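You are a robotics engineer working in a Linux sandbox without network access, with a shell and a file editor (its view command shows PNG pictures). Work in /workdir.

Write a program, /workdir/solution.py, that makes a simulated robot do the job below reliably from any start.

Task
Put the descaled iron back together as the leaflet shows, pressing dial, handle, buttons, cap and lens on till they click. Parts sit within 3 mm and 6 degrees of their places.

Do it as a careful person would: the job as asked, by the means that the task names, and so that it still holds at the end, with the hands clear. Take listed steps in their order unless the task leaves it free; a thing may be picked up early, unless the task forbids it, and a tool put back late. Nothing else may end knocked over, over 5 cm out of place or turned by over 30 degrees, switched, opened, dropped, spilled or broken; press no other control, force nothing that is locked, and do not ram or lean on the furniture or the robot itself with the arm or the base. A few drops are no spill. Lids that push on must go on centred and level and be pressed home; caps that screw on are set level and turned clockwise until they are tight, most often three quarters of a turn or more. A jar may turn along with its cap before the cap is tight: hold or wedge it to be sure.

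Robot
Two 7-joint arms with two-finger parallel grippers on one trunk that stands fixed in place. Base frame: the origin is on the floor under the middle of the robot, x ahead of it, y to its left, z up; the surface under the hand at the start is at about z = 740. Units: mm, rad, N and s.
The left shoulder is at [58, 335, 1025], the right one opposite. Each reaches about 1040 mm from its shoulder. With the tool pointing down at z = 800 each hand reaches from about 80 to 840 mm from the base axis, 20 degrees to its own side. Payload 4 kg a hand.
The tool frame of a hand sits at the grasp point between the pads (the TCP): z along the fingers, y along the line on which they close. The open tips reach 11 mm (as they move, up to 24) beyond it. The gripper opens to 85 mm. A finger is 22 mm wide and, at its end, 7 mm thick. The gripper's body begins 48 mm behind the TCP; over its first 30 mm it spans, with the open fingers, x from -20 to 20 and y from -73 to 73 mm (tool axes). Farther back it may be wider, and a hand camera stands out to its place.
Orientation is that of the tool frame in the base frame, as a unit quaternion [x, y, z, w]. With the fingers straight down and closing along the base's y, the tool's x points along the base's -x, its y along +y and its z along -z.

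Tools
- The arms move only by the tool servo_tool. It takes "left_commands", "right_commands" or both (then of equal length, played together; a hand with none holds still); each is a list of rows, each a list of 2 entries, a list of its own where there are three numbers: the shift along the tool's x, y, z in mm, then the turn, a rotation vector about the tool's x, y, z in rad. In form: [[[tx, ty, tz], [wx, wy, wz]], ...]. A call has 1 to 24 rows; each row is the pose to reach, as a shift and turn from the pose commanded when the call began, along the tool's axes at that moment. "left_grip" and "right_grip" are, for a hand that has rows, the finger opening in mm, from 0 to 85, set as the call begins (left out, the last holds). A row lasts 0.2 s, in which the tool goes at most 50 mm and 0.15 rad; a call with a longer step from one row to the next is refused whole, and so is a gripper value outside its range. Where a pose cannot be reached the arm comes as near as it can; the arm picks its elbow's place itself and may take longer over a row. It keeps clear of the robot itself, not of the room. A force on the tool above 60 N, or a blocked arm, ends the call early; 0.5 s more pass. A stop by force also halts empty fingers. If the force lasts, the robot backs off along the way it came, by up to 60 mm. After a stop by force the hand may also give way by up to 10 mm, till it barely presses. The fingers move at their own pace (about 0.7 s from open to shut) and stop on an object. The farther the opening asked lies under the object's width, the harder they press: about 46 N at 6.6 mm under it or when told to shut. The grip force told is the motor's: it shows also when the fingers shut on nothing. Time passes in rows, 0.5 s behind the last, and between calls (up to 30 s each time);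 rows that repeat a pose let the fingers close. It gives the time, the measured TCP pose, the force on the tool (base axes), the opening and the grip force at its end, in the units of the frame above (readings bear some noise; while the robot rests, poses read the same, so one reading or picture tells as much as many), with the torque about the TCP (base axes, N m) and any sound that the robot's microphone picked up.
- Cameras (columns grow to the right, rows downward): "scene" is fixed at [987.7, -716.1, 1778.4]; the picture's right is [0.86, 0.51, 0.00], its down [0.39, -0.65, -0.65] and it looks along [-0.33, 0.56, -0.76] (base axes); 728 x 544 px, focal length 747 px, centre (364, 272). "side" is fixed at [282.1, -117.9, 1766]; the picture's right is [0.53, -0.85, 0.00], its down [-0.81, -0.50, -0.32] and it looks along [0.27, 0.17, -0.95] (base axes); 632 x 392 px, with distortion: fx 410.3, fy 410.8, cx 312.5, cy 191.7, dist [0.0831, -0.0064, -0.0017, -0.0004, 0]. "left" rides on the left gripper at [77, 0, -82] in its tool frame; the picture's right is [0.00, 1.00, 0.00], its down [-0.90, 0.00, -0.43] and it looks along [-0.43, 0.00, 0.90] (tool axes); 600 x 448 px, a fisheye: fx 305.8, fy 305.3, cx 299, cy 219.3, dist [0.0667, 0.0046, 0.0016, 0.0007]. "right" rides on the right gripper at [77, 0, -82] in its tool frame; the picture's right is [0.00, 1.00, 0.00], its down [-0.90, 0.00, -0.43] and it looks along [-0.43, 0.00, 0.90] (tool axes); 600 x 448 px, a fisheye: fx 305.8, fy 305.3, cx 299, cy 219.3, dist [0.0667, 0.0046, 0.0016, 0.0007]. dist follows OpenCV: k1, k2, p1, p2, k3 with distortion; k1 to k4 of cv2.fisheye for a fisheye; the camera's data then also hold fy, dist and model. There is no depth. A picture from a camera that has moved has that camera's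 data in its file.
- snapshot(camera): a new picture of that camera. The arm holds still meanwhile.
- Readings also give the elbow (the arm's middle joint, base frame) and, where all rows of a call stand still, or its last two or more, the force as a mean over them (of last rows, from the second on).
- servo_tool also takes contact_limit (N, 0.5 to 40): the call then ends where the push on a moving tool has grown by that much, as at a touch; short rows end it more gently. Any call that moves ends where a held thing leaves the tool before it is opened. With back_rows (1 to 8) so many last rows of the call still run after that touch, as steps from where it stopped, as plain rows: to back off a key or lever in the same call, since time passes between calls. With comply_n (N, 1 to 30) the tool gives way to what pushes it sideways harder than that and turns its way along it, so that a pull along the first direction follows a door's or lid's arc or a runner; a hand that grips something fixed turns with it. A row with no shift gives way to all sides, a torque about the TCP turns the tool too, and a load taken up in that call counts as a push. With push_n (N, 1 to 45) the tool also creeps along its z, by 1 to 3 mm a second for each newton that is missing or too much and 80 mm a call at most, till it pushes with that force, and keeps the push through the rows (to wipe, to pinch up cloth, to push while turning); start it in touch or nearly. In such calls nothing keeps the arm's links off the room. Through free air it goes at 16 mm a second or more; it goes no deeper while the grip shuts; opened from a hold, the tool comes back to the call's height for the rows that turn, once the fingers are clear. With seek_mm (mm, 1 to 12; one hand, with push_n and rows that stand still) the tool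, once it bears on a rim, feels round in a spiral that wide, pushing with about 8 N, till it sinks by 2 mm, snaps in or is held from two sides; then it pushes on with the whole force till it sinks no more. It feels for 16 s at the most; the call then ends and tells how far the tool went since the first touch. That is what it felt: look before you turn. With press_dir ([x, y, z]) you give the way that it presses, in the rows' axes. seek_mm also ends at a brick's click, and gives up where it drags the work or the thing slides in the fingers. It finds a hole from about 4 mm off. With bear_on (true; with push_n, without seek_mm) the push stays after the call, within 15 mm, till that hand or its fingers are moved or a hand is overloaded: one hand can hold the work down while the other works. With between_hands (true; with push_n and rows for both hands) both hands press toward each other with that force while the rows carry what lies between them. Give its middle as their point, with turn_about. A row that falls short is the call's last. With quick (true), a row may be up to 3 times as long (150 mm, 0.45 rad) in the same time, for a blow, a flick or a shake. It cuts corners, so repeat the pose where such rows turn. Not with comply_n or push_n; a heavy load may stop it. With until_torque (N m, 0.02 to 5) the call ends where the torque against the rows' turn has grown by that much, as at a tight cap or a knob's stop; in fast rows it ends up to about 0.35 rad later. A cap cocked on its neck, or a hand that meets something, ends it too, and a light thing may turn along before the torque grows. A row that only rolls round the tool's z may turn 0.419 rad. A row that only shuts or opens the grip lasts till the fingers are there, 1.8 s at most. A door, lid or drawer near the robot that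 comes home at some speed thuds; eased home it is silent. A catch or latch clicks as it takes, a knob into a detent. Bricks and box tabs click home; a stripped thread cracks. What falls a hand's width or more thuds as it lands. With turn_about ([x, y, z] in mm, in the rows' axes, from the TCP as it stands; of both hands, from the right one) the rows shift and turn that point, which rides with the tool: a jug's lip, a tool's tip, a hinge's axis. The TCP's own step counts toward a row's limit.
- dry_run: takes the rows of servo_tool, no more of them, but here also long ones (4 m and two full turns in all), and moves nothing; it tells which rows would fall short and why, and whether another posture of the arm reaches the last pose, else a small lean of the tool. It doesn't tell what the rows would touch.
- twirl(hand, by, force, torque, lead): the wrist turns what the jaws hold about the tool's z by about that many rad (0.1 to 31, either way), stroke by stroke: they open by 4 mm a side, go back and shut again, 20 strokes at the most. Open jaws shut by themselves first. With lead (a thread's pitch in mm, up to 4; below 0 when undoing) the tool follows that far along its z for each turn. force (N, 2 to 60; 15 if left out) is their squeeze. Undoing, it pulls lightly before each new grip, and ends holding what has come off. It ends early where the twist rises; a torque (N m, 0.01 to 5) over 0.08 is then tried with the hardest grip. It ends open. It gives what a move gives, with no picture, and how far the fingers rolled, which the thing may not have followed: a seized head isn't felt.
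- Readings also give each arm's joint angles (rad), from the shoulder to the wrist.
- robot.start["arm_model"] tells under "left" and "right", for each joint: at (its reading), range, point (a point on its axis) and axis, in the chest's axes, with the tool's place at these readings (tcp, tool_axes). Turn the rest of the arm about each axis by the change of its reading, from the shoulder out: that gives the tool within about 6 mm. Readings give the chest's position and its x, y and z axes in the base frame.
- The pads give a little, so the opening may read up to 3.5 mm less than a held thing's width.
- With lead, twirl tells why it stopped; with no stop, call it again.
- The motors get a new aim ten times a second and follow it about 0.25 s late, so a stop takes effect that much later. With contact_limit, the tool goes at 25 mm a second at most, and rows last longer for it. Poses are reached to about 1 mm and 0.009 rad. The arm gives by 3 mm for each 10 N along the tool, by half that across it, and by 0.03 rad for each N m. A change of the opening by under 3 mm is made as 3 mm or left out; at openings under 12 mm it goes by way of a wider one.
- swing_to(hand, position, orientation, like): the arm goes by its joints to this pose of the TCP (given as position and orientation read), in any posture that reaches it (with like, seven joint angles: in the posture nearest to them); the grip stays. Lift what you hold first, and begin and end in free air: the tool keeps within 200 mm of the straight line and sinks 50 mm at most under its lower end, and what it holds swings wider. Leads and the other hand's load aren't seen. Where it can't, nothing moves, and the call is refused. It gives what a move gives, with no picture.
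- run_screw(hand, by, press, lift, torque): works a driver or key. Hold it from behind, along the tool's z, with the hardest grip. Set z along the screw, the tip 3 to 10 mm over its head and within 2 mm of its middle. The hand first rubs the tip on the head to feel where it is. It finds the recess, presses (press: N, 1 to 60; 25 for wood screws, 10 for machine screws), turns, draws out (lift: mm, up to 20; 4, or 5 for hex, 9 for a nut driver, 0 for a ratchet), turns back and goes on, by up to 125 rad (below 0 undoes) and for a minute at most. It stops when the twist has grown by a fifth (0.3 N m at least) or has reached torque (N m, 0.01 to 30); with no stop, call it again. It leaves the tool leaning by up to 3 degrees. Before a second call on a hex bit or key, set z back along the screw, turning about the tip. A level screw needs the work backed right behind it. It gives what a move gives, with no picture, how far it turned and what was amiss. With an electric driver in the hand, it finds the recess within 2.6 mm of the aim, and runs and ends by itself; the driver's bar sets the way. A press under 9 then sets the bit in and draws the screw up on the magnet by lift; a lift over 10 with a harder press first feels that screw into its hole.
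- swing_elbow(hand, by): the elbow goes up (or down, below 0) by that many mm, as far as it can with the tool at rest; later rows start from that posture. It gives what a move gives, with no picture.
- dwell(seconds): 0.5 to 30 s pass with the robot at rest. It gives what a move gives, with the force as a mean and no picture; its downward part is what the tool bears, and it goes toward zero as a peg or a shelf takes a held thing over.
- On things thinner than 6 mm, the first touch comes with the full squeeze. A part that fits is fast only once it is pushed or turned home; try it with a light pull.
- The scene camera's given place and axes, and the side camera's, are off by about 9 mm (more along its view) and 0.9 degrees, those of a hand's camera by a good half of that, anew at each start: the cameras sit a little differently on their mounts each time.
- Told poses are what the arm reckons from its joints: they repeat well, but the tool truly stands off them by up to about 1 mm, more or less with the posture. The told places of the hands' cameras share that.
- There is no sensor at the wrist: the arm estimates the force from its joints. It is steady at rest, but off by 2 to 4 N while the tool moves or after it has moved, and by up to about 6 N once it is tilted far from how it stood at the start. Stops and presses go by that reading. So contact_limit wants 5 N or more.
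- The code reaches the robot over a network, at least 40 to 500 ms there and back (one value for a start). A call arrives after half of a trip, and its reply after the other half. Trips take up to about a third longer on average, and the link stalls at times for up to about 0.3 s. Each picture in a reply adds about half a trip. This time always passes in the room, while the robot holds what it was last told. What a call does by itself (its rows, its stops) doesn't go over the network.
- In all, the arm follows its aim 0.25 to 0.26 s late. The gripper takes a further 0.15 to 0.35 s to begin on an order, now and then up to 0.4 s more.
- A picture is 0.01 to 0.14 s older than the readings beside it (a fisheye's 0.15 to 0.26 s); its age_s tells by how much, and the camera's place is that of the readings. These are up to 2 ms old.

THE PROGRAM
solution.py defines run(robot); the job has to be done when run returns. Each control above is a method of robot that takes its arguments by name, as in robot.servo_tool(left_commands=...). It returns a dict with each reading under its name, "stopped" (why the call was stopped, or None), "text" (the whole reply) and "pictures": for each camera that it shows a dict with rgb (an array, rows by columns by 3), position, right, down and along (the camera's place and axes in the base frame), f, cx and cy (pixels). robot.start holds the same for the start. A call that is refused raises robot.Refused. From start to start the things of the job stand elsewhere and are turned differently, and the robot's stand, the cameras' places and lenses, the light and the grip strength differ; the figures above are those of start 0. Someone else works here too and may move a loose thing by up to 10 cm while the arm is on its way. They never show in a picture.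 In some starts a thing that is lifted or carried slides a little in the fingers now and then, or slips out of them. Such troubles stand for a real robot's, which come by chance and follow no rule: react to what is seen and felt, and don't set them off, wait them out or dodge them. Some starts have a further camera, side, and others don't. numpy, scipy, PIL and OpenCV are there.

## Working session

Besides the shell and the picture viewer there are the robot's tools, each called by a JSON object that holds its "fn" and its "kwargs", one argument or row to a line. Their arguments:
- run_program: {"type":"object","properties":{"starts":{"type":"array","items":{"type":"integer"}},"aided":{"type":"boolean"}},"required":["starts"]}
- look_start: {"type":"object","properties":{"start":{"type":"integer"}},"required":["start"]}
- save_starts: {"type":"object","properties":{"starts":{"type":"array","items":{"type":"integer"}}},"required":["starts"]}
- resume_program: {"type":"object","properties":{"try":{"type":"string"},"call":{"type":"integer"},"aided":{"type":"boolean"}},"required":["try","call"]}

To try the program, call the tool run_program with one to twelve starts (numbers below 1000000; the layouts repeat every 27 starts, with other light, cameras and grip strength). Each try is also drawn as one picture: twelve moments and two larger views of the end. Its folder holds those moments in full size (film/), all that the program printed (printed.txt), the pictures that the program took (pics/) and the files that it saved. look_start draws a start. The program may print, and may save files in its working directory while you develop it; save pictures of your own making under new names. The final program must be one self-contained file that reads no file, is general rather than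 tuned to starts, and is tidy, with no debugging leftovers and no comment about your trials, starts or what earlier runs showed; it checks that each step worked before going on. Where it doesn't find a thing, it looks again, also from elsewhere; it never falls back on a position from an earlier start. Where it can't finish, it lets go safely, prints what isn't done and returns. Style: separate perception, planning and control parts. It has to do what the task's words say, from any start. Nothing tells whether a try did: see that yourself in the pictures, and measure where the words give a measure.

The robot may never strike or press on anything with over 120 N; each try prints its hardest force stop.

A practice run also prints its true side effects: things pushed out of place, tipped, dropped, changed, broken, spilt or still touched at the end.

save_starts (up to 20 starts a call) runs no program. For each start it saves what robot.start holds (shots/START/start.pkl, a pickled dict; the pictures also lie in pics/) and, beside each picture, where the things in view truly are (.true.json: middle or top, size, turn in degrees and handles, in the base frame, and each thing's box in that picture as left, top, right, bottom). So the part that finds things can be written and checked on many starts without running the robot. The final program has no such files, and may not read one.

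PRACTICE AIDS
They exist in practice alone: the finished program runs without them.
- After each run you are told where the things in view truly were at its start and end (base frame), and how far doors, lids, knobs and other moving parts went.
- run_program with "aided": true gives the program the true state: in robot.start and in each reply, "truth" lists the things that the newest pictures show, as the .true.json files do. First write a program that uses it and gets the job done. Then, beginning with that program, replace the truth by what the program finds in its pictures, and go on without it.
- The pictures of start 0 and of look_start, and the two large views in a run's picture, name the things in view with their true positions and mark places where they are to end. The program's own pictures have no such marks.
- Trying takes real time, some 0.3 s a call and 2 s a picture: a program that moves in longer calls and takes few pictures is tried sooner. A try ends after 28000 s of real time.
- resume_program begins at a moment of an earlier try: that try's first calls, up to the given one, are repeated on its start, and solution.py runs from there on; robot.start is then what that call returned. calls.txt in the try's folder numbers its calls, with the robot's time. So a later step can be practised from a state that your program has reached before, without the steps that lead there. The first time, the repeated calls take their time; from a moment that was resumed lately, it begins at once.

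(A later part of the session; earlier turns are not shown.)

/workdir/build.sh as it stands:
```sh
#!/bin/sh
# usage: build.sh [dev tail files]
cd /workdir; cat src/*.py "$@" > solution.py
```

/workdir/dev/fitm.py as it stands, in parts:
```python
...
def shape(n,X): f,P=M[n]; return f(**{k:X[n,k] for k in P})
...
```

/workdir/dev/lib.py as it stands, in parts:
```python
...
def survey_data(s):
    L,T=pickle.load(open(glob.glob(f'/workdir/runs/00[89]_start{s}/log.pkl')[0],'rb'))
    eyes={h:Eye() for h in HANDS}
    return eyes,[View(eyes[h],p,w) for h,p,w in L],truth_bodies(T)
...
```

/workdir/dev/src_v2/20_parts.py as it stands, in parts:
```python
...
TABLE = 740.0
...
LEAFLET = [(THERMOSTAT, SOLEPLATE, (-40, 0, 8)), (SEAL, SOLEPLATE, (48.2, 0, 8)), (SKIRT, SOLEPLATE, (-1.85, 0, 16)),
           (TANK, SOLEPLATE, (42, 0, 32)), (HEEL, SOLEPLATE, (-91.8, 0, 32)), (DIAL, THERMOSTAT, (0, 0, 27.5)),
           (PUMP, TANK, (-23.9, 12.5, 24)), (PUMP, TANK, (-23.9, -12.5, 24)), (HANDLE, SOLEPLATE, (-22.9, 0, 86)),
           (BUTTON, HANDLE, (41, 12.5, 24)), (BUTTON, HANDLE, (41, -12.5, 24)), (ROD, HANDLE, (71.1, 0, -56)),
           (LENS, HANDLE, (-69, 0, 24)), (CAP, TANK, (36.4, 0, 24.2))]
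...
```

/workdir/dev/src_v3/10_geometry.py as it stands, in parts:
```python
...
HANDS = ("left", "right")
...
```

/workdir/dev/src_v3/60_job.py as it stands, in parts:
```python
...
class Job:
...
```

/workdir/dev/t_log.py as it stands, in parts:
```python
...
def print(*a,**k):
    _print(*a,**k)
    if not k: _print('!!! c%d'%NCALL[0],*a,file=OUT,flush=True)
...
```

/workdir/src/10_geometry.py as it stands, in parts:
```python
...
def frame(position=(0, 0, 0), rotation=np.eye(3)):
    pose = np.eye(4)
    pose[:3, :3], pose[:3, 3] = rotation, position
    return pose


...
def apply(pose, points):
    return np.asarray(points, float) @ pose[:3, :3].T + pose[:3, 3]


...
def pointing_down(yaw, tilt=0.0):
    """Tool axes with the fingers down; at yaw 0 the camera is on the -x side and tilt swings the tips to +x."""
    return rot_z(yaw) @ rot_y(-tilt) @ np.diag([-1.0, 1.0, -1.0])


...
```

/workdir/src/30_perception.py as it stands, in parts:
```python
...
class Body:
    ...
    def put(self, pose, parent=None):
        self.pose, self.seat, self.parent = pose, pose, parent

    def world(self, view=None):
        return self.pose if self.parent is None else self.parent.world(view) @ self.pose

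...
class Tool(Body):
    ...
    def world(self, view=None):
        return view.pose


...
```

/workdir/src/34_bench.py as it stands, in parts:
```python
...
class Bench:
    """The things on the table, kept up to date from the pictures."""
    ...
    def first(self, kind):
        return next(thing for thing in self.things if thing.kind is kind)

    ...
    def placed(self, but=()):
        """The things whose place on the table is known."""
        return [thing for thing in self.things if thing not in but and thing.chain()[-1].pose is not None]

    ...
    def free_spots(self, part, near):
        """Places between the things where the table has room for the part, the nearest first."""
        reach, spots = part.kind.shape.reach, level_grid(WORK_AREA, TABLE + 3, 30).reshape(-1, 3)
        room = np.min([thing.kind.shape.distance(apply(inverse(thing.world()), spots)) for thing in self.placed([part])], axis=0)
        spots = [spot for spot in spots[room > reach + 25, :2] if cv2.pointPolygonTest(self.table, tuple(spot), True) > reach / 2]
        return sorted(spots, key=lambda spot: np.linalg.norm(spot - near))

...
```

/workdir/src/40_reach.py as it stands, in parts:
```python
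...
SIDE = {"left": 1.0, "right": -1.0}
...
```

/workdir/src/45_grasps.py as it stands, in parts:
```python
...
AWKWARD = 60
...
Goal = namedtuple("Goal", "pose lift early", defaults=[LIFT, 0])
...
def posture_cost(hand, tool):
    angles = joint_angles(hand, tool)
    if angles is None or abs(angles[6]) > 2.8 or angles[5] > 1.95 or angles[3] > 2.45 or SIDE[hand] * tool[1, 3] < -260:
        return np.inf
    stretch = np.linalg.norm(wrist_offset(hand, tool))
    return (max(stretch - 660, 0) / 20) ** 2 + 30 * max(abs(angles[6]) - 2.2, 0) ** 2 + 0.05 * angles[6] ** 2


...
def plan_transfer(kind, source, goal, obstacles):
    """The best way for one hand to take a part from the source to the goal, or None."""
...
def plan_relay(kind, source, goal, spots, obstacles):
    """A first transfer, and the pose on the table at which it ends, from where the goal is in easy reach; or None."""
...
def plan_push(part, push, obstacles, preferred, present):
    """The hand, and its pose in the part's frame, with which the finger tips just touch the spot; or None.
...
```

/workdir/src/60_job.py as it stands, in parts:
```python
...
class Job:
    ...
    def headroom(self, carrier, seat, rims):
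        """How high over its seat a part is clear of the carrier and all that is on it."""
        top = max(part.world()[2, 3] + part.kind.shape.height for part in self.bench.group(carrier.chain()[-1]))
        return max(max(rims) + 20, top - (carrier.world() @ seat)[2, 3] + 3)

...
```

```bash
cd /workdir; cat src/45_grasps.py src/50_control.py
```

```text
# ======================================================================================
# Planning: where and how to hold and to press
# ======================================================================================

TILTS = np.radians([0, -7, 7, -14, 14, -21, 21, -28, 28, -35, 35, -42])
OPEN_BY, LET_GO_BY = 14, 5
LIFT = 45
AWKWARD = 60

# Where a part is to go: its pose, the height over it from which it has to go straight down, and how early the
# fingers may let go.
Goal = namedtuple("Goal", "pose lift early", defaults=[LIFT, 0])

# One part's way to a goal: the tool's pose in the part's frame, and which of its equivalent turns is meant where.
Transfer = namedtuple("Transfer", "cost hand width grasp source_turn goal_turn early")


def posture_cost(hand, tool):
    angles = joint_angles(hand, tool)
    if angles is None or abs(angles[6]) > 2.8 or angles[5] > 1.95 or angles[3] > 2.45 or SIDE[hand] * tool[1, 3] < -260:
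        return np.inf
    stretch = np.linalg.norm(wrist_offset(hand, tool))
    return (max(stretch - 660, 0) / 20) ** 2 + 30 * max(abs(angles[6]) - 2.2, 0) ** 2 + 0.05 * angles[6] ** 2


def crowding_cost(tool, width, obstacles):
    """Grows as the hand comes near things, and is infinite where it would touch one."""
    gripper, cost = gripper_at(round(width)), 0.0
    points = apply(tool, np.vstack([gripper.points[::2], CAMERA_AND_WRIST.points]))
    for body in obstacles:
        shape, pose, doubt = body.kind.shape, body.world(), 10 * (body.kind is LEAFLET)
        local = apply(inverse(pose), points)
        local = local[((local > shape.corners.min(0) - 8 - doubt) & (local < shape.corners.max(0) + 8 + doubt)).all(1)]
        if len(local):
            gap = min(shape.distance(local).min(), gripper.distance(apply(inverse(tool) @ pose, shape.points[::3])).min()) - doubt
            if gap < 0.5:
                return np.inf
            cost += max(8 / gap - 1, 0) + max(6 - gap, 0)
    return cost


def cheapest_turn(hand, goal, turns, grasp, width, obstacles, like=None):
    """Of a goal's equivalent turns, the one best suited to the grasp: (cost, turn, how early to let go)."""
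    options = []
    for turn in (level(0, 0, 0, 2 * np.pi * k / turns) for k in range(turns)):
        tool = goal.pose @ turn @ grasp
        swing = 0 if like is None else np.linalg.norm(untwist(inverse(like) @ tool)[3:])
        options.append((posture_cost(hand, shifted(tool, z=goal.lift)) + swing, turn, tool))
    best = (np.inf, None, 0)
    for cost, turn, tool in sorted(options, key=lambda option: option[0]):
        for height in range(0, goal.early + 1, 2):
            if cost + height < best[0] and posture_cost(hand, tool) < np.inf:
                total = cost + height + crowding_cost(shifted(tool, z=height), width, obstacles)
                best = (total, turn, height) if total < best[0] else best
    return best


def grasps(kind):
    """Every way to hold the part, as (cost, width, tool pose in the part's frame), cheapest first."""
    ways = []
    for grip in kind.grips:
        for tilt, slide, (rank, tips) in product(TILTS, grip.slides, enumerate(grip.tips)):
            height = tips + 7 * np.cos(tilt) + 11 * abs(np.sin(tilt)) - slide * np.sin(tilt)
            pads = frame((grip.x, 0, height), pointing_down(grip.yaw, tilt))
            cost = (np.degrees(tilt) + 3) ** 2 / 100 + abs(slide) / 2 + 3 * rank
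            ways.append((cost, grip.width, pads @ frame((-slide, 0, 7 - tip_reach(grip.width)))))
    return sorted(ways, key=lambda way: way[0])


def plan_transfer(kind, source, goal, obstacles):
    """The best way for one hand to take a part from the source to the goal, or None."""
    best = Transfer(np.inf, *[None] * 6)
    for (cost, width, grasp), hand in product(grasps(kind), HANDS):
        if cost >= best.cost:
            break
        taking = cheapest_turn(hand, Goal(source), kind.turns, grasp, min(width + OPEN_BY, 85), obstacles)
        if cost + taking[0] < best.cost:
            placing = cheapest_turn(hand, goal, kind.turns, grasp, width + LET_GO_BY, obstacles)
            if cost + taking[0] + placing[0] < best.cost:
                best = Transfer(cost + taking[0] + placing[0], hand, width, grasp, taking[1], *placing[1:])
    return best if best.hand else None


def plan_relay(kind, source, goal, spots, obstacles):
    """A first transfer, and the pose on the table at which it ends, from where the goal is in easy reach; or None."""
    for spot, yaw in product(spots[:20], np.arange(0, 2 * np.pi / kind.turns, QUARTER / 2)):
        stop = level(*spot, TABLE, yaw)
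        second = plan_transfer(kind, stop, goal, obstacles)
        first = second and second.cost < AWKWARD and plan_transfer(kind, source, Goal(stop), obstacles)
        if first and first.cost < AWKWARD:
            return first, stop
    return None


def plan_push(part, push, obstacles, preferred, present):
    """The hand, and its pose in the part's frame, with which the finger tips just touch the spot; or None.

    On a broad top the tips lean a little, so that their low edge bears on the very spot."""
    spot, best = frame((push.x, 0, 0)), (np.inf, None)
    goal = Goal(part.world() @ spot, 25 + part.kind.early)
    for hand, tilt in product((preferred, *HANDS), TILTS):
        edge = 11 * np.sign(tilt) * (push.radius > 5)
        cost = (abs(np.degrees(tilt)) - 7 * (push.radius > 5)) ** 2 / 40 + 4 * (hand != preferred)
        if cost < best[0]:
            top = push.top + (0 if edge else push.radius * abs(np.tan(tilt)))
            grasp = frame((0, 0, top), pointing_down(0, tilt)) @ frame((-edge, 0, -tip_reach(push.width)))
            extra, turn, _ = cheapest_turn(hand, goal, TWO_WAYS if push.width else ANY_WAY, grasp, push.width, obstacles, present)
            if cost + extra < best[0]:
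                best = (cost + extra, (hand, spot @ turn @ grasp))
    return best[1]


def pecks(kind, count):
    """Small shifts and turns, spiralling outward, with which a part feels for its guide."""
    for k in range(count):
        radius, angle = 0.33 * np.sqrt(k), 2.4 * k
        turn = 0 if kind.turns == ANY_WAY else np.sin(1.7 * k) * min(0.004 + 0.0005 * k, 0.012)
        yield level(radius * np.cos(angle), radius * np.sin(angle), 0, turn)


# ======================================================================================
# Control
# ======================================================================================

ROWS_PER_CALL = 20
TOUCH = 7.0
GIVE = np.array([0.15, 0.15, 0.6])


class Setback(Exception):
    """A step did not go as planned and may be tried again."""


class Arm:
    """Moves one hand and keeps its latest readings. Rows count from the commanded pose, tracked here as the aim."""

    def __init__(self, robot, hand):
        self.robot, self.hand, self.reply = robot, hand, robot.start
        self.eye = Eye()
        self.bias = np.zeros(3)
        self.first_view = self.view_of(robot.start["pictures"][hand])
        self.aim = self.pose
        self.load, self.parked, self.clicks = None, False, 0

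    def call(self, control, **arguments):
        try:
            self.reply = getattr(self.robot, control)(**arguments)
        except self.robot.Refused as refusal:
            raise Setback(f"a move of the {self.hand} arm was refused: {refusal}") from None
        sounds = [line for line in self.reply["text"].splitlines() if line.startswith("heard")]
        self.clicks += any("snap" in line or "click" in line for line in sounds)
        return self.reply

    def reading(self, name):
        return np.array(self.reply[f"{self.hand}_{name}"], float)

    @property
    def pose(self):
        return frame(self.reading("position") + self.bias, Rotation.from_quat(self.reading("orientation")).as_matrix())

    @property
    def width(self):
        return float(self.reading("width"))

    @property
    def grasp(self):
        """The tool's pose in the frame of the part that it holds."""
        return inverse(self.load.parent.pose @ self.load.pose)

    def view_of(self, picture):
        view = View(self.eye, picture, self.width)
        self.bias += (view.pose[:3, 3] - self.pose[:3, 3]) * (0.5 if self.bias.any() else 1)
        return view

    def settle(self):
        """Lets the free arm come to rest, and squares the aim with where it stands."""
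        self.call("dwell", seconds=0.5)
        miss = untwist(inverse(self.aim) @ self.pose)
        self.aim = self.aim @ twist(miss * (0.6 if np.linalg.norm(miss * (1, 1, 1, 100, 100, 100)) < 1.3 else 1))

    def look(self):
        self.settle()
        return self.view_of(self.call("snapshot", camera=self.hand)["pictures"][self.hand])

    def servo(self, poses, grip=None, bearing=False, **options):
        """One servo call through these poses. Tells whether the hand arrived, or bears on something as it should."""
        steps = [untwist(inverse(self.aim) @ pose).tolist() for pose in poses]
        options[f"{self.hand}_commands"] = [[step[:3], step[3:]] for step in steps]
        if grip is not None:
            options[f"{self.hand}_grip"] = float(np.clip(grip, 0, 85))
        stopped = self.call("servo_tool", **options)["stopped"]
        miss = untwist(inverse(poses[-1]) @ self.pose)
        close = bearing or np.linalg.norm(miss[:3]) < 6 and np.linalg.norm(miss[3:]) < 0.04
        arrived = close and not stopped and "commanded pose" not in self.reply["text"]
        self.aim, self.parked = poses[-1] if arrived else self.pose, False
        if stopped and "as much as was asked" not in stopped:
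            raise Setback(f"the {self.hand} arm {stopped}")
        return arrived

    def rows_through(self, waypoints):
        rows = [self.aim]
        for waypoint in waypoints:
            rows += between(rows[-1], waypoint)
        return rows[1:]

    def follow(self, waypoints, grip=None):
        rows = self.rows_through(waypoints)
        rows = [row for row, before in zip(rows, [self.aim] + rows) if not np.allclose(row, before, atol=1e-6)] or rows[-1:]
        return all(self.servo(rows[first:first + ROWS_PER_CALL], grip) for first in range(0, len(rows), ROWS_PER_CALL))

    def raise_elbow(self):
        if abs(self.reading("joint angles")[2]) > 0.35:
            self.call("swing_elbow", hand=self.hand, by=300)
            self.aim = self.pose

    def fly(self, goal, obstacles, grip=None):
        """Goes to the goal with the fingers and their load above all that lies on the table."""
        goal = within_reach(self.hand, goal)
        load = apply(inverse(self.grasp), self.load.kind.shape.corners) if self.load else np.zeros((0, 3))
        for _ in range(3):
            if self.follow(route(self.hand, self.aim, self.reading("joint angles")[6], goal, load, obstacles), grip):
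                return
            self.raise_elbow()
        raise Setback(f"the {self.hand} arm falls short of its goal")

    def park(self, obstacles):
        if not self.parked:
            side = SIDE[self.hand]
            self.fly(frame((450, 520 * side, TABLE + 250), pointing_down(np.pi * side)), obstacles)
            self.raise_elbow()
            self.parked = True

    def plumb(self, top, height):
        """Waypoints straight up or down from a pose, as far as the arm's reach allows."""
        return [within_reach(self.hand, shifted(top, z=z)) for z in np.linspace(0, height, int(abs(height) / 25) + 2)]

    def rise(self, height):
        self.follow(self.plumb(self.aim, height)[1:])

    def descend_to(self, goal, grip=None):
        """Goes level to above the goal, and then straight down."""
        self.follow(self.plumb(goal, max(self.aim[2, 3] - goal[2, 3], 0))[::-1], grip)

    def set_grip(self, width):
        self.servo([self.aim], grip=width)

    def relax(self):
        """Takes the load off what the hand bears on."""
        if self.pose[2, 3] - self.aim[2, 3] > 1.5:
            self.servo(between(self.aim, at_height(self.aim, self.pose[2, 3]), 3), bearing=True)

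    def feel_down(self, goal, depth, force=TOUCH, hop=0.0):
        """Goes, after a hop, over the goal and down to that depth under it, but only till it meets the force.

        Gives the height over the goal at which it came to rest."""
        top, bottom = at_height(goal, self.aim[2, 3] + hop), shifted(goal, z=-depth)
        rows = self.rows_through([shifted(self.aim, z=hop)] * bool(hop) + [top, top])
        rows += between(top, bottom, min(int(abs(top[2, 3] - bottom[2, 3]) / 4) + 1, 24 - len(rows)))
        if self.servo(rows, bearing=True, contact_limit=force):
            self.relax()
        else:
            self.aim = at_height(goal, self.pose[2, 3])
        return self.pose[2, 3] - goal[2, 3]

    def bear_down(self, goal, forces, until_click):
        """Presses with each force in turn, giving way sideways, till the tool is at the goal or something clicks."""
        unloaded, clicks = self.reading("contact_force"), self.clicks
        for force in forces:
            aim = shifted(self.aim, *(GIVE * (self.reading("contact_force") - unloaded - force * UP)))
            aim = at_height(aim, max(aim[2, 3], goal[2, 3] - 6 - 1.2 * GIVE[2] * force))
            self.servo(self.rows_through([aim] * 4), bearing=True)
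            gap = self.pose[2, 3] - goal[2, 3]
            if gap < -4 or (self.clicks > clicks if until_click else gap < 1):
                break
        self.relax()
```

```bash
cd /workdir; cat src/60_job.py; cat dev/t_log.py
```

```text
# ======================================================================================
# The job
# ======================================================================================

# Poses of the left hand from which it surveys the table: x, y, height, yaw and tilt in degrees. The right mirrors them.
SURVEYS = [[(600, 410, 250, 90, -15), (620, 110, 250, 90, -15), (640, 150, 220, 180, -20), (570, 170, 170, 270, 15),
            (600, 420, 250, 270, -15)],
           [(690, 380, 210, 135, -15), (500, 460, 200, 180, 0), (470, 200, 190, 225, 0), (660, 40, 210, 130, -20)]]

ATTEMPTS = 5
PECKS_PER_LOOK = (16, 30, 45)
HAND_FORCES = (15, 22)
TIP_FORCES = (12, 20, 28, 36, 44, 50, 53)
ON_RIM, SEATED, HOME = 1.5, 1.5, 2.5


class Job:
    def __init__(self, robot):
        self.arms = {hand: Arm(robot, hand) for hand in HANDS}
        self.bench = Bench([arm.eye for arm in self.arms.values()])
        self.inserted, self.clicked, self.done = set(), set(), []
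        self.last_hand = HANDS[0]

    @property
    def tall_things(self):
        return [thing for thing in self.bench.placed() if thing.kind is LEAFLET]

    @property
    def clicks(self):
        return sum(arm.clicks for arm in self.arms.values())

    def use(self, hand):
        for other in HANDS:
            if other != hand:
                self.arms[other].park(self.tall_things)
        self.last_hand = hand
        return self.arms[hand]

    def survey(self, views=()):
        """Looks over the table with both hands, and again from elsewhere if something is missing."""
        views = list(views)
        for poses in SURVEYS:
            for hand in sorted(HANDS, key=lambda hand: hand != self.last_hand):
                arm, side = self.use(hand), SIDE[hand]
                for x, y, height, yaw, tilt in poses:
                    pose = frame((x, side * y, TABLE + height), pointing_down(side * np.radians(yaw), np.radians(tilt)))
                    arm.fly(pose, self.tall_things, grip=85)
                    views.append(arm.look())
            self.bench.take_stock(views)
            if len(self.bench.placed()) == len(self.bench.things):
                return

    def confirm(self, body, views):
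        if not self.bench.track(body, views):
            raise Setback(f"the {body.kind.name} is not where it was")

    def pick(self, part, plan):
        arm, bench = self.use(plan.hand), self.bench
        grasp = plan.source_turn @ plan.grasp
        arm.fly(shifted(part.world() @ grasp, z=120), self.tall_things, grip=plan.width + OPEN_BY)
        views = [arm.look()]
        self.confirm(part, views)
        arm.descend_to(shifted(part.world() @ grasp, z=min(part.kind.shape.height + 10, 40)))
        views.append(arm.look())
        self.confirm(part, views)
        if arm.feel_down(part.world() @ grasp, 0) > 2.5:
            raise Setback(f"the fingers meet something on their way to the {part.kind.name}")
        arm.set_grip(0)
        if abs(arm.width - plan.width + 1) > 4:
            arm.set_grip(plan.width + OPEN_BY)
            raise Setback(f"the fingers do not get hold of the {part.kind.name}")
        in_tool = inverse(arm.pose) @ part.world() @ plan.source_turn
        in_tool[1, 3] = inverse(plan.grasp)[1, 3]
        bench.take_in_hand(part, arm.eye, in_tool)
        arm.load = part
        arm.rise(LIFT)
        bench.track_held(part, arm.look())
        return arm

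    def let_go(self, arm, pose, carrier=None):
        part, arm.load = arm.load, None
        part.put(pose, carrier)
        arm.set_grip(arm.width + LET_GO_BY + 3 * (part.kind is SEAL))
        arm.rise(35)

    def set_down(self, arm, pose):
        """Stands the held part on the table."""
        arm.fly(shifted(pose @ arm.grasp, z=25), self.tall_things)
        self.bench.track_held(arm.load, arm.look())
        arm.feel_down(pose @ arm.grasp, 8)
        self.let_go(arm, pose)

    def set_aside(self, arm):
        """Puts the held part where it can be taken afresh."""
        part, rack = arm.load, self.bench.first(RACK)
        if part.kind is ROD and rack.pose is not None:
            with suppress(Setback):
                return self.insert(arm, rack, frame(RACKED[-1][1]), RACK_RIMS, 0)
        for spot in self.bench.free_spots(part, arm.pose[:2, 3]):
            goal = Goal(level(*spot, TABLE))
            cost, turn, _ = cheapest_turn(arm.hand, goal, ANY_WAY, arm.grasp, arm.width + OPEN_BY, self.bench.placed(), arm.pose)
            if cost < AWKWARD:
                return self.set_down(arm, goal.pose @ turn)
        raise Setback(f"there is no room for the {part.kind.name}")

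    def gauge(self, arm, place, rim):
        """Touches the rim off centre, which tells how far along the camera's line of sight the held part sits."""
        goal, hold = place @ arm.grasp, arm.load.parent
        error = arm.feel_down(shifted(goal, *(3.5 * goal[:3, 1])), 7 - rim) - rim
        if abs(error) > 6:
            raise Setback(f"the {arm.load.kind.name} does not meet its guide")
        hold.pose = hold.pose @ frame((0, 0, -error / (goal @ hold.pose)[2, 2]))

    def feel_in(self, arm, place, rims, early, count):
        """Takes the held part down its guides to the place. Tells whether it got in."""
        kind, hop = arm.load.kind, 0
        if kind.turns == ANY_WAY:
            self.gauge(arm, place, rims[0])
            hop = 3

        def on_rim(gap):
            return any(abs(gap - rim) < ON_RIM for rim in rims)

        for nudge in pecks(kind, count):
            goal = place @ nudge @ arm.grasp
            gap, hop = arm.feel_down(goal, -early or 7, hop=hop), 3
            for force in HAND_FORCES:
                if early + SEATED < gap < max(rims) and not on_rim(gap):
                    gap = arm.feel_down(goal, GIVE[2] * force - early, force)
            if gap < early + SEATED or (gap < max(rims) and not on_rim(gap)):
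                return True
        return False

    def headroom(self, carrier, seat, rims):
        """How high over its seat a part is clear of the carrier and all that is on it."""
        top = max(part.world()[2, 3] + part.kind.shape.height for part in self.bench.group(carrier.chain()[-1]))
        return max(max(rims) + 20, top - (carrier.world() @ seat)[2, 3] + 3)

    def insert(self, arm, carrier, seat, rims, early):
        """Takes the held part to its seat on the carrier and lets it go there."""
        part, bench, lift = arm.load, self.bench, self.headroom(carrier, seat, rims)

        def place(turn):
            pose = carrier.world() @ seat @ turn
            return level(*pose[:3, 3], yaw_of(pose))

        for count in PECKS_PER_LOOK:
            cost, turn, raised = cheapest_turn(arm.hand, Goal(place(np.eye(4)), lift, early), part.kind.turns, self.plan.grasp,
                                               self.plan.width + LET_GO_BY, bench.placed())
            if turn is None:
                raise Setback(f"the {arm.hand} hand cannot reach the seat of the {part.kind.name}")
            above = shifted(place(turn) @ arm.grasp, z=lift + 20)
            arm.fly(shifted(above, *(-45 * unit(above[:2, 0]))), self.tall_things)
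            views = [arm.look()]
            bench.track_held(part, views[0])
            steady = bench.track(carrier, views)
            if steady:
                arm.descend_to(shifted(place(turn) @ arm.grasp, z=max(rims) + 10))
                views.append(arm.look())
                bench.track_held(part, views[1])
                steady = bench.track(carrier, views)
            if steady is None:
                raise Setback(f"the {carrier.kind.name} is not where it was")
            if steady and self.feel_in(arm, place(turn), rims, raised, count):
                return self.let_go(arm, seat @ turn, carrier)
        raise Setback(f"the {part.kind.name} does not find its guide")

    def fetch(self, part, goal):
        """Picks the part up with a hand that can take it to the goal, if need be after passing it on over the table."""
        for _ in range(2):
            obstacles = self.bench.placed([part])
            self.plan = plan_transfer(part.kind, part.world(), goal, obstacles)
            awkward = self.plan is None or self.plan.cost > AWKWARD
            spots = self.bench.free_spots(part, (500, 0)) if awkward and part.kind is not ROD else []
            relay = plan_relay(part.kind, part.world(), goal, spots, obstacles)
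            if relay is None:
                break
            self.plan = relay[0]
            self.set_down(self.pick(part, self.plan), relay[1] @ self.plan.goal_turn)
        if self.plan is None:
            raise Setback(f"no hand can take the {part.kind.name} to its seat")
        return self.pick(part, self.plan)

    def press(self, part, push):
        """Presses the part home with the finger tips, and feels whether it sits as low as it should."""
        kind, present = part.kind, self.arms[self.last_hand].aim
        plan = plan_push(part, push, self.bench.placed([part]), self.last_hand, present)
        if plan is None:
            raise Setback(f"no hand can press the {kind.name}")
        arm, grasp = self.use(plan[0]), plan[1]
        hover = shifted(part.world() @ grasp, z=kind.early + 22)
        if np.linalg.norm(untwist(inverse(arm.aim) @ hover) * (1, 1, 0, 300, 300, 300)) < 25:
            arm.rise(max(hover[2, 3] - arm.aim[2, 3], 0))
        else:
            arm.fly(shifted(hover, z=40), self.tall_things)
        arm.descend_to(hover, grip=push.width)
        self.confirm(part, [arm.look()])
        goal, clicks = part.world() @ grasp, self.clicks
        gap = arm.feel_down(goal, 9)
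        wants_click = kind.clicks and part not in self.clicked
        if -4 < gap < kind.rims[0] - 1:
            arm.bear_down(goal, TIP_FORCES if wants_click else TIP_FORCES[:-2], wants_click)
            gap = arm.feel_down(goal, 9, hop=3)
        if self.clicks > clicks:
            self.clicked.add(part)
        arm.rise(30)
        return gap

    def mount(self, kind, carrier, seat):
        """One step of the leaflet."""
        waiting = [part for part in self.bench.placed(self.done) if part.kind is kind]
        if not waiting or carrier not in self.bench.placed():
            raise Setback(f"the {carrier.kind.name if waiting else kind.name} is nowhere to be seen")
        part = max(waiting, key=lambda part: part in self.inserted)
        if part not in self.inserted:
            arm = self.fetch(part, Goal(carrier.world() @ seat, self.headroom(carrier, seat, kind.rims), kind.early))
            clicks = self.clicks
            self.insert(arm, carrier, seat, kind.rims, kind.early)
            self.inserted.add(part)
            if self.clicks > clicks:
                self.clicked.add(part)
        for push in kind.pushes:
            gap = self.press(part, push)
            if part in self.clicked or (abs(gap) < HOME and not kind.clicks):
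                return self.done.append(part)
            if not -4 < gap < HOME + 1:
                self.inserted.discard(part)
                part.put(shifted(part.seat, z=gap), carrier) if gap > 0 else part.put(None)
                raise Setback(f"the {kind.name} does not sit in its seat")
        raise Setback(f"the {kind.name} does not go home")

    def free_hands(self):
        """Leaves both hands empty and above the things."""
        for arm in self.arms.values():
            arm.call("dwell", seconds=1.0)
            arm.relax()
            if arm.load and arm.width < 3:
                arm.load.put(None)
                arm.load = None
            if arm.load:
                self.set_aside(arm)

    def assemble(self):
        self.survey(arm.first_view for arm in self.arms.values())
        for kind, on, place in STEPS:
            for attempt in range(ATTEMPTS):
                try:
                    if attempt:
                        self.free_hands()
                        self.survey()
                    self.mount(kind, self.bench.first(on), frame(place))
                    break
                except Setback as setback:
                    print(f"Setback: {setback}.")
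            else:
                return

    def withdraw(self):
        with suppress(Setback):
            self.free_hands()
        for arm in self.arms.values():
            with suppress(Setback):
                arm.park(self.tall_things)


def run(robot):
    job = Job(robot)
    try:
        job.assemble()
    except Setback as setback:
        print(f"Setback: {setback}.")
    job.withdraw()
    missing = [kind.name for kind, _, _ in STEPS[len(job.done):]]
    print(f"Not done: {', '.join(missing)}." if missing else "The iron is back together.")

import pickle, traceback, time, sys
np.set_printoptions(suppress=True,precision=1,linewidth=200)
LOG=[]; JOB=[None]; OUT=open('log.txt','w'); NCALL=[0]; REF=[0]; CLOCK=[0]
def say(*a): print(*a,file=OUT,flush=True)
_print=print
def print(*a,**k):
    _print(*a,**k)
    if not k: _print('!!! c%d'%NCALL[0],*a,file=OUT,flush=True)
def snap_state(view):
    j=JOB[0]; out=[]
    for b in j.bench.shown(view):
        out.append((b.kind.name,b.world(view),'held' if isinstance(b.chain()[-1],Tool) else 'iron' if b.chain()[-1].kind is SOLEPLATE else 'loose'))
    return out
class Spy:
    def __init__(s,r): s.r=r; s.start=r.start; s.Refused=r.Refused; s.last=r.start
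    def __getattr__(s,n):
        def f(**k):
            NCALL[0]+=1; s.last=getattr(s.r,n)(**k); CLOCK[0]=s.last['clock']
            if n!='servo_tool':
                h=[l for l in s.last['text'].split('\n') if l.startswith('heard')]
                if h or n=='swing_elbow': say('    c%d'%NCALL[0],n,h)
            return s.last
        return f
_view_of=Arm.view_of
def view_of(self,picture):
    v=_view_of(self,picture); v.n=len(LOG); v.truth=self.robot.last.get('truth'); LOG.append(dict(hand=self.hand,picture=picture,width=self.width,truth=v.truth,clock=self.reply['clock'],call=NCALL[0]))
    if JOB[0] and JOB[0].bench.placed(): keep([v])
    return v
Arm.view_of=view_of
def keep(views):
    for v in views: LOG[v.n].update(state=snap_state(v),mount=v.eye.pose)
_servo=Arm.servo
def servo(self,poses,grip=None,bearing=False,**o):
    w0=self.width; ok=None
    try:
        ok=_servo(self,poses,grip,bearing,**o); return ok
    finally:
        r=self.reply
        extra=[l for l in r['text'].split('\n') if l and not l.startswith(('clock','left_','right_','chest','truth')) and 'allow a turn' not in l]
        extra=['T' if 'as much as was asked' in l else l for l in extra]; F=self.reading('contact_force')
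        if bearing or r['stopped'] or extra or not ok or (grip==0 and self.width>1) or (grip is None and abs(w0-self.width)>1) or np.linalg.norm(F)>6:
            say('    c%d'%NCALL[0],self.hand[0],*[v for k,v in o.items()],'w%.1f'%self.width,'miss',self.pose[:3,3]-poses[-1][:3,3],'z%.1f'%(self.pose[2,3]-REF[0]),'F',F.round().astype(int),'' if ok or r['stopped'] else 'SHORT',' | '.join(extra)[:260])
Arm.servo=servo
def wrap_method(cls,name,after):
    f=getattr(cls,name)
    def g(self,*a,**k):
        st=after(self,None,*a); r=f(self,*a,**k); after(self,[st,r],*a); return r
    setattr(cls,name,g)
def d6(a,b): return (untwist(inverse(a)@b)*[1,1,1,1e3,1e3,1e3]).round(1)
def a_track(b,st,body,views):
    if st is None: return body.world()
    keep(views[-1:]); g=b.group(body.chain()[-1])
    say('  track',body.kind.name,[v.n for v in views],st[1],d6(st[0],body.world()),'sup%.0f'%(100*edge_support(views[-1:],g,b.shown(views[-1]))))
def a_held(b,st,part,view):
    if st is None: return part.parent.pose
    keep([view]); say('  held',view.n,d6(st[0],part.parent.pose),'sup%.0f'%(100*edge_support([view],[part],b.placed())),'w',LOG[view.n]['width'])
def a_stock(b,st,views):
    if st is None: return time.time()
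    keep(views); say('STOCK',[v.n for v in views][::len(views)-1],'%ds'%(time.time()-st[0]),' '.join('%s %s'%(t.kind.name[:4],'MISSING' if t.pose is None else '%d,%d/%d'%(*t.pose[:2,3],np.degrees(yaw_of(t.pose)))) for t in b.things if t.parent is None)); save_log()
def tilt_of(R): return np.degrees(np.arcsin(-R[2,0]))
def a_pick(j,st,part,plan):
    if st is None: REF[0]=0; say('##',part.kind.name,plan.hand,'cost%.0f tilt%.0f early%d'%(plan.cost,tilt_of(plan.grasp),plan.early),'c%d'%NCALL[0],'t%.0f'%CLOCK[0])
_fd=Arm.feel_down
def feel_down(self,goal,*a,**k): REF[0]=goal[2,3]; return _fd(self,goal,*a,**k)
Arm.feel_down=feel_down
def a_gauge(j,st,arm,place,rim):
    if st is None: return arm.load.parent.pose
    say('  GAUGE',arm.load.kind.name,'%.1f'%d6(st[0],arm.load.parent.pose)[2])
def a_feel(j,st,arm,place,rims,early,count):
    if st is None: return NCALL[0]
    g=place@arm.grasp; o=arm.aim[:3,3]-g[:3,3]; ex=unit(g[:2,0]); ey=g[:2,1]
    say('  FEEL',arm.load.kind.name,st[1],'calls',NCALL[0]-st[0],'gap%.1f'%(arm.pose[2,3]-g[2,3]),'off %.1f %.1f'%(o[:2]@ex,o[:2]@ey),arm.hand)
def a_press(j,st,part,push):
    if st is None: return NCALL[0]
    say('  PRESS',part.kind.name,'x%d'%push.x,'gap%.1f'%st[1],'click',part in j.clicked,j.last_hand,'tilt%.0f'%tilt_of(j.arms[j.last_hand].aim),'c%d'%st[0])
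def a_down(j,st,arm,pose):
    if st is None: say('  SET DOWN',arm.load.kind.name,pose[:2,3])
for c,n,f in ((Bench,'track',a_track),(Bench,'track_held',a_held),(Bench,'take_stock',a_stock),(Job,'pick',a_pick),(Job,'gauge',a_gauge),(Job,'feel_in',a_feel),(Job,'press',a_press),(Job,'set_down',a_down)): wrap_method(c,n,f)
def save_log(): pickle.dump(LOG,open('log.pkl','wb'))
_init=Job.__init__
def init(self,r): _init(self,r); JOB[0]=self
Job.__init__=init
_run=run
def run(robot):
    try: _run(Spy(robot))
    except Exception:
        say(traceback.format_exc()); print(traceback.format_exc().splitlines()[-1][:200])
    say('END c%d t%d'%(NCALL[0],CLOCK[0])); save_log()
```

```bash
cd /workdir; ./build.sh dev/t_log.py; python3 -c "import solution; print('ok')"; cat dev/lib.py; cat dev/p1.py; cat dev/d4.py; ls runs
```

```text
ok
import glob,pickle,sys,time
for _f in sorted(glob.glob('/workdir/src/*.py')): exec(compile(open(_f).read() ,_f,'exec'))
np.set_printoptions(suppress=True,linewidth=170,precision=2)
KN={'soleplate':SOLEPLATE,'rack':RACK,'thermostat':THERMOSTAT,'seal':SEAL,'skirt':SKIRT,'tank':TANK,'rest':HEEL,'dial':DIAL,'pump':PUMP,'handle':HANDLE,'button':BUTTON,'rod':ROD,'lens':LENS,'cap':CAP}
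def truth_bodies(T):
    out=[]
    for t in T:
        k=KN.get(t['name'].split()[-1])
        if k is None: continue
        if any(b.kind is k and np.linalg.norm(b.pose[:2,3]-t['centre'][:2])<8 for b in out): continue
        out.append(Body(k,level(*t['centre'][:2],t['foot_top_z'][0],np.radians(t['yaw']))@frame((76*(k is RACK),0,0))))
    return out
def survey_data(s):
    L,T=pickle.load(open(glob.glob(f'/workdir/runs/00[89]_start{s}/log.pkl')[0],'rb'))
    eyes={h:Eye() for h in HANDS}
    return eyes,[View(eyes[h],p,w) for h,p,w in L],truth_bodies(T)
def tile(ims,out,n=3):
    ims=list(ims)
    while len(ims)%n: ims.append(ims[0]*0)
    cv2.imwrite(out,np.vstack([np.hstack(ims[i:i+n]) for i in range(0,len(ims),n)]))
def draw(v,bodies,others=(),size=None,crop=None):
    O=outlines([v],bodies,{*others,*bodies}); im=(v.rgb[:,:,::-1]*255).astype('u1')
    uv=np.vstack([o.pixels for o in O]) if O else np.zeros((0,2))
    if size is None: A=np.array([[1.,0,0],[0,1,0]]); sz=(600,448)
    else:
        u=uv if crop is None else v.project(apply(v.pose_of(crop),crop.kind.shape.corners))
        if not len(u): return np.zeros((size,size,3),'u1')
        lo,hi=u.min(0),u.max(0); c=(lo+hi)/2; s=size/((hi-lo).max()*1.15+(30 if crop else 0)); A=np.array([[s,0,size/2-s*c[0]],[0,s,size/2-s*c[1]]]); sz=(size,size)
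    im=cv2.warpAffine(im,A,sz,flags=cv2.INTER_CUBIC)
    for u in uv@A[:,:2].T+A[:,2]: cv2.circle(im,tuple((u*16).round().astype(int)),10,(255,0,255),-1,cv2.LINE_AA,4)
    return im
NAMES={k.name:k for k in KN.values()}
def load_log(run):
    return pickle.load(open(glob.glob(f'/workdir/runs/{run}/log.pkl')[0],'rb'))
def log_view(L,n):
    l=L[n]; e=Eye(); m=[x for x in L if x['hand']==l['hand'] and 'mount' in x][-1]; e.pose=m['mount']; v=View(e,l['picture'],l['width'])
    B=[Body(NAMES[k],p) for k,p,w in l.get('state',[]) if p is not None]
    for b,w in zip(B,[w for k,p,w in l.get('state',[]) if p is not None]): b.where=w
    return v,B
exec(open('/workdir/dev/lib.py').read())
for s in range(14):
    eyes,V,B=survey_data(s); t=time.time(); line=[]
    done={SOLEPLATE.name:[b for b in B if b.kind is SOLEPLATE][0]}; loose=list(B)
    for kind,on,seat in LEAFLET:
        b=[b for b in loose if b.kind is kind][0]; loose.remove(b); others=[o for o in B if o is not b]
        tr=plan_transfer(b,done[on.name].world()@frame(seat),others,max(kind.rims),kind.early)
        b.parent=done[on.name]; b.pose=frame(seat); done[kind.name]=b
        if tr is None: line.append(kind.name[:4].upper()+' NONE')
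        else: line.append('%s %s%.0f t%.0f%s%s'%(kind.name[:2],tr.hand[0],tr.cost,np.degrees(np.arcsin(-tr.part[0,2])),' s%d'%tr.pads[0,3] if tr.pads[0,3] else '',' e%d'%tr.early if tr.early else ''))
        if kind.clicks or kind.early:
            h,p=plan_push(b,others,'left')
            if h is None: line.append('NOPUSH')
    print(s,'|'.join(line),round(time.time()-t))
exec(open('/workdir/dev/lib.py').read())
cal=pickle.load(open('/workdir/dev/cal.pkl','rb'))
for s in map(int,sys.argv[1:]):
    t0=time.time(); eyes,V,B=survey_data(s); b=Bench(list(eyes.values())); b.take_stock(V); out=[]
    for t in b.things:
        if t.kind is LEAFLET: out.append('leaf %s'%(None if t.pose is None else (t.pose[:2,3].round().tolist(),round(np.degrees(yaw_of(t.pose)))),)); continue
        if t.chain()[-1].pose is None: out.append(t.kind.name+' MISSING'); continue
        T=min([x for x in B if x.kind is t.kind],key=lambda x:np.linalg.norm((x.pose-t.world())[:2,3])); d=np.linalg.norm((T.pose-t.world())[:2,3])
        a=0 if t.kind.turns==ANY_WAY else abs(np.degrees(wrap((yaw_of(T.pose)-yaw_of(t.world()))*t.kind.turns)/t.kind.turns))
        if d>2.2 or a>2: out.append('%s %.1f mm %.0f deg'%(t.kind.name,d,a))
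    print(s,'%ds'%(time.time()-t0),'dM %.1f'%max(np.linalg.norm((eyes[h].pose-cal[s][0][h])[:3,3]) for h in HANDS),out,flush=True)
002_start1
003_start1
004_start1
005_start1
006_start13
007_start13
008_start0
008_start2
009_start1
009_start10
009_start11
009_start12
009_start13
009_start3
009_start4
009_start5
009_start6
009_start7
009_start8
009_start9
010_start13
011_start13
012_start0
012_start1
012_start13
012_start2
013_start0
014_start0
015_start0
```

```bash
cd /workdir; sed -i "s/^NAMES=.*/NAMES={k.name:k for k in [*KN.values(),LEAFLET]}/" dev/lib.py
cat > dev/p1.py <<'E'
exec(open('/workdir/dev/lib.py').read())
for hand in HANDS:
    for poses in SURVEYS:
        print(hand,[round(posture_cost(hand,frame((x,SIDE[hand]*y,TABLE+h),pointing_down(SIDE[hand]*np.radians(yaw),np.radians(t)))),1) for x,y,h,yaw,t in poses])
def tl(R): return np.degrees(np.arcsin(-R[2,0]))
for s in map(int,sys.argv[1:]):
    eyes,V,B=survey_data(s); t=time.time(); line=[]
    b=Bench(list(eyes.values())); pool=list(B)
    for th in b.things:
        if th.kind is LEAFLET or th.parent: continue
        T=[x for x in pool if x.kind is th.kind][0]; pool.remove(T); th.put(T.pose)
    fp=[apply(th.world(),th.kind.shape.solids[0].low)[:,:2] for th in b.placed()]
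    b.table=cv2.convexHull(np.vstack(fp+[b.table]).astype(np.float32)).reshape(-1,2)
    j=Job.__new__(Job); j.bench=b; done=[]
    for kind,on,seat in STEPS:
        part=[p for p in b.placed(done) if p.kind is kind][0]; carrier=b.first(on); seat=frame(seat)
        goal=Goal(carrier.world()@seat,j.headroom(carrier,seat,kind.rims),kind.early); obst=b.placed([part])
        tr=plan_transfer(kind,part.world(),goal,obst); pre=''
        if tr is None or tr.cost>AWKWARD:
            t1=time.time(); r=plan_relay(kind,part.world(),goal,b.free_spots(part,(500,0)),obst)
            pre='[%s relay %s %ds]'%(tr and round(tr.cost),r and (r[0].hand[0],round(r[0].cost),r[1][:2,3].tolist()),time.time()-t1)
            if r: part.put(r[1]); tr=plan_transfer(kind,part.world(),goal,obst)
        if tr is None: line.append(pre+kind.name[:4].upper()+' NONE'); part.put(seat,carrier); done.append(part); continue
        part.put(seat@tr.goal_turn,carrier); done.append(part)
        pp=plan_push(part,kind.pushes[0],b.placed([part]),tr.hand,part.world()@tr.grasp)
        line.append(pre+'%s %s%.0f t%.0f%s%s'%(kind.name[:2],tr.hand[0],tr.cost,tl(tr.grasp),' e%d'%tr.early if tr.early else '',' NOPUSH' if pp is None else '/%s%.0f'%(pp[0][0],tl(part.world()@pp[1]))))
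    print(s,'|'.join(line),round(time.time()-t),flush=True)
E
(python3 dev/p1.py 0 1 2 3 4 5 6 > /tmp/a.txt 2>&1 &  python3 dev/p1.py 7 8 9 10 11 12 13 > /tmp/b.txt 2>&1; wait); cat /tmp/a.txt; tail -n +5 /tmp/b.txt
```

```text
left [np.float64(0.2), np.float64(0.1), np.float64(0.0), np.float64(0.1), np.float64(0.1)]
left [np.float64(0.1), np.float64(0.0), np.float64(0.1), np.float64(0.0)]
right [np.float64(0.2), np.float64(0.1), np.float64(0.0), np.float64(0.1), np.float64(0.1)]
right [np.float64(0.1), np.float64(0.0), np.float64(0.1), np.float64(0.0)]
0 th r11 t-14 e2/l-0|se r0 t-7/r-7|sk l22 t-7 e6/l-7|ta r2 t-14/r-14|he l0 t-7/l-7|di l1 t-7/l7|pu l0 t-7/l-7|pu l0 t-7/l-7|ha l1 t-7/l-7|bu r8 t-14/r-14|bu r9 t-14/r-14|ro l6 t-14 e2/l-14|le l7 t-0/l-7|ca r6 t-21/r7 5
1 th l8 t-7 e2/l-0|se l0 t-7/l-7|sk l22 t-7 e6/l7|ta r4 t-21/l-7|he l1 t-14/l-7|di r10 t-14/r-14|pu l0 t-0/l-0|pu l0 t-7/l-0|ha l0 t-7/l-7|bu l7 t-0/l-7|bu l9 t-0/l-7|ro l3 t-0 e2/l7|le r8 t-14/r-14|ca l5 t-14/l7 7
2 th r9 t-14 e2/l-0|se l0 t-0/l7|sk l21 t-7 e6/l7|ta l4 t-21/l-7|he l0 t-7/l-7|di r10 t-14/l7|pu l0 t-0/l-0|pu l0 t-0/l-0|ha l0 t-0/l-7|bu l7 t-0/l7|bu l7 t-0/l-7|ro l2 t-0 e2/l7|le l7 t-7/l-7|ca l25 t-42/l7 5
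3 th r15 t-28 e2/l-7|se l2 t-14/l-14|sk l22 t-7 e6/l-14|ta r6 t-21/l-14|he l0 t-7/l-7|[None relay ('r', 3, [590.0, 20.0]) 0s]di l2 t-7/l-14|pu l1 t-14/l-14|pu l1 t-14/l-7|ha l4 t-14/l-7|bu l8 t-14/l-14|bu l13 t-21/l-14|ro l9 t-28 e2/l-14|le l10 t-14/l-7|ca r16 t-21/r-42 5
4 th r10 t-14 e2/l-0|se r0 t-7/r-7|sk l22 t-7 e6/l7|ta r1 t-7/r-7|he l0 t-0/l7|di l1 t-7/l7|pu l0 t-0/l-0|pu l0 t-0/l-0|ha l0 t-0/l7|bu l7 t-0/l-7|bu l7 t-0/l7|ro l3 t-0 e2/l7|le l7 t-0/l-7|ca r5 t-14/r7 7
5 th r8 t-0 e2/r-0|se r0 t-7/r-7|sk r25 t-14 e6/r-7|ta r0 t-0/r7|he l0 t-7/l-7|di r0 t-0/r7|pu r0 t-7/r-0|pu r0 t-7/r-0|ha r0 t-0/r7|bu r7 t-0/r-7|bu r7 t-7/r-7|ro r4 t-14 e2/r-7|le r7 t-0/r7|[None relay None 34s]CAP NONE 40
6 th l8 t-7 e2/l-7|se l7 t-28/l-14|sk l22 t-7 e6/l-14|ta r16 t-14/r-21|he l12 t-35/l-7|[None relay ('r', 0, [500.0, -10.0]) 0s]di l5 t-14/l-14|pu l3 t-21/l-14|pu l3 t-14/l-14|ha l5 t-21/l-14|bu r12 t-21/r-21|bu r11 t-21/r-21|ro l11 t-28 e2/l-21|le r14 t-28/l-14|ca r15 t-21/r-42 4
7 th r8 t-0 e2/r-0|se l0 t-0/l7|sk l22 t-7 e6/l-7|ta l1 t-7/l-7|he l0 t-0/l7|di r0 t-0/r7|pu l0 t-0/l-0|pu l0 t-0/l-0|ha l0 t-0/l7|bu l7 t-7/l-7|bu r12 t-21/r-7|ro l2 t-7 e2/l-7|le r7 t-0/r-7|ca l15 t-0/l-7 7
8 th r9 t7 e2/r7|se r1 t-0/r7|sk l26 t-14 e6/l-7|ta r0 t-0/r7|he l3 t-14/l-14|di r1 t-7/r-7|pu r0 t-0/r-0|pu l0 t-0/l-0|ha l1 t-7/l-14|bu r7 t-0/r-7|bu r7 t-0/r-7|ro r2 t-0 e2/r7|le r8 t-14/r-14|ca r5 t-14/r7 5
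9 th r8 t-0 e2/r-0|se l0 t-0/l7|sk l24 t-7 e6/l-7|ta r0 t-0/r7|he l1 t-7/l-7|di l0 t-0/l-7|pu l0 t-0/l-0|pu l0 t-0/l-0|ha l0 t-0/l-7|bu r7 t-0/r-7|bu r7 t-7/r-7|ro l2 t-0 e2/l7|le r7 t-7/r-7|ca r5 t-14/r7 6
10 th r9 t-14 e2/r-7|se l0 t-0/l-7|sk l22 t-14 e6/l-7|ta r3 t-21/l-7|he l1 t-14/l-14|di l1 t-7/l-7|pu l0 t-0/l-0|pu l0 t-7/l-7|ha l1 t-7/l-14|bu l7 t-0/l-7|bu l8 t-14/l-7|ro l3 t-7 e2/l-7|le r8 t-7/r-14|ca l6 t-21/l7 5
11 th r9 t-14 e2/r-0|se l1 t-7/l-14|sk l22 t-7 e6/l-7|ta r0 t-0/r-7|he l0 t-7/l-7|di r1 t-7/r-7|pu r0 t-7/r-0|pu r0 t-0/r-0|ha l3 t-7/l-7|bu r7 t-7/r-7|bu r7 t-0/r7|ro r3 t-0 e2/r-7|le r10 t-21/r-14|ca r5 t-14/r7 5
12 th l9 t-14 e2/l-7|se l0 t-7/l-7|sk l28 t14 e6/l-14|ta l2 t-7/l-7|he l3 t-14/l-14|di r8 t-14/r-14|pu l0 t-7/l-7|pu l1 t-14/l-7|ha l6 t-21/l-14|bu r11 t-21/l-7|bu l8 t-14/l-14|ro l10 t-14 e6/l-14|le r8 t-14/r-14|[None relay ('r', 0, [500.0, -10.0]) 0s]ca l6 t-14/l7 6
13 th l8 t-0 e2/l-0|se r0 t-0/r-7|sk l22 t-7 e6/l7|ta r0 t-7/r-7|he l0 t-0/l7|di r3 t-7/r-14|pu l0 t-0/l-0|pu l0 t-0/l-0|ha l0 t-0/l7|bu l7 t-7/l-7|bu r8 t-0/r-7|ro l2 t-0 e2/l7|le l7 t-0/l7|ca r5 t-14/r7 6
```

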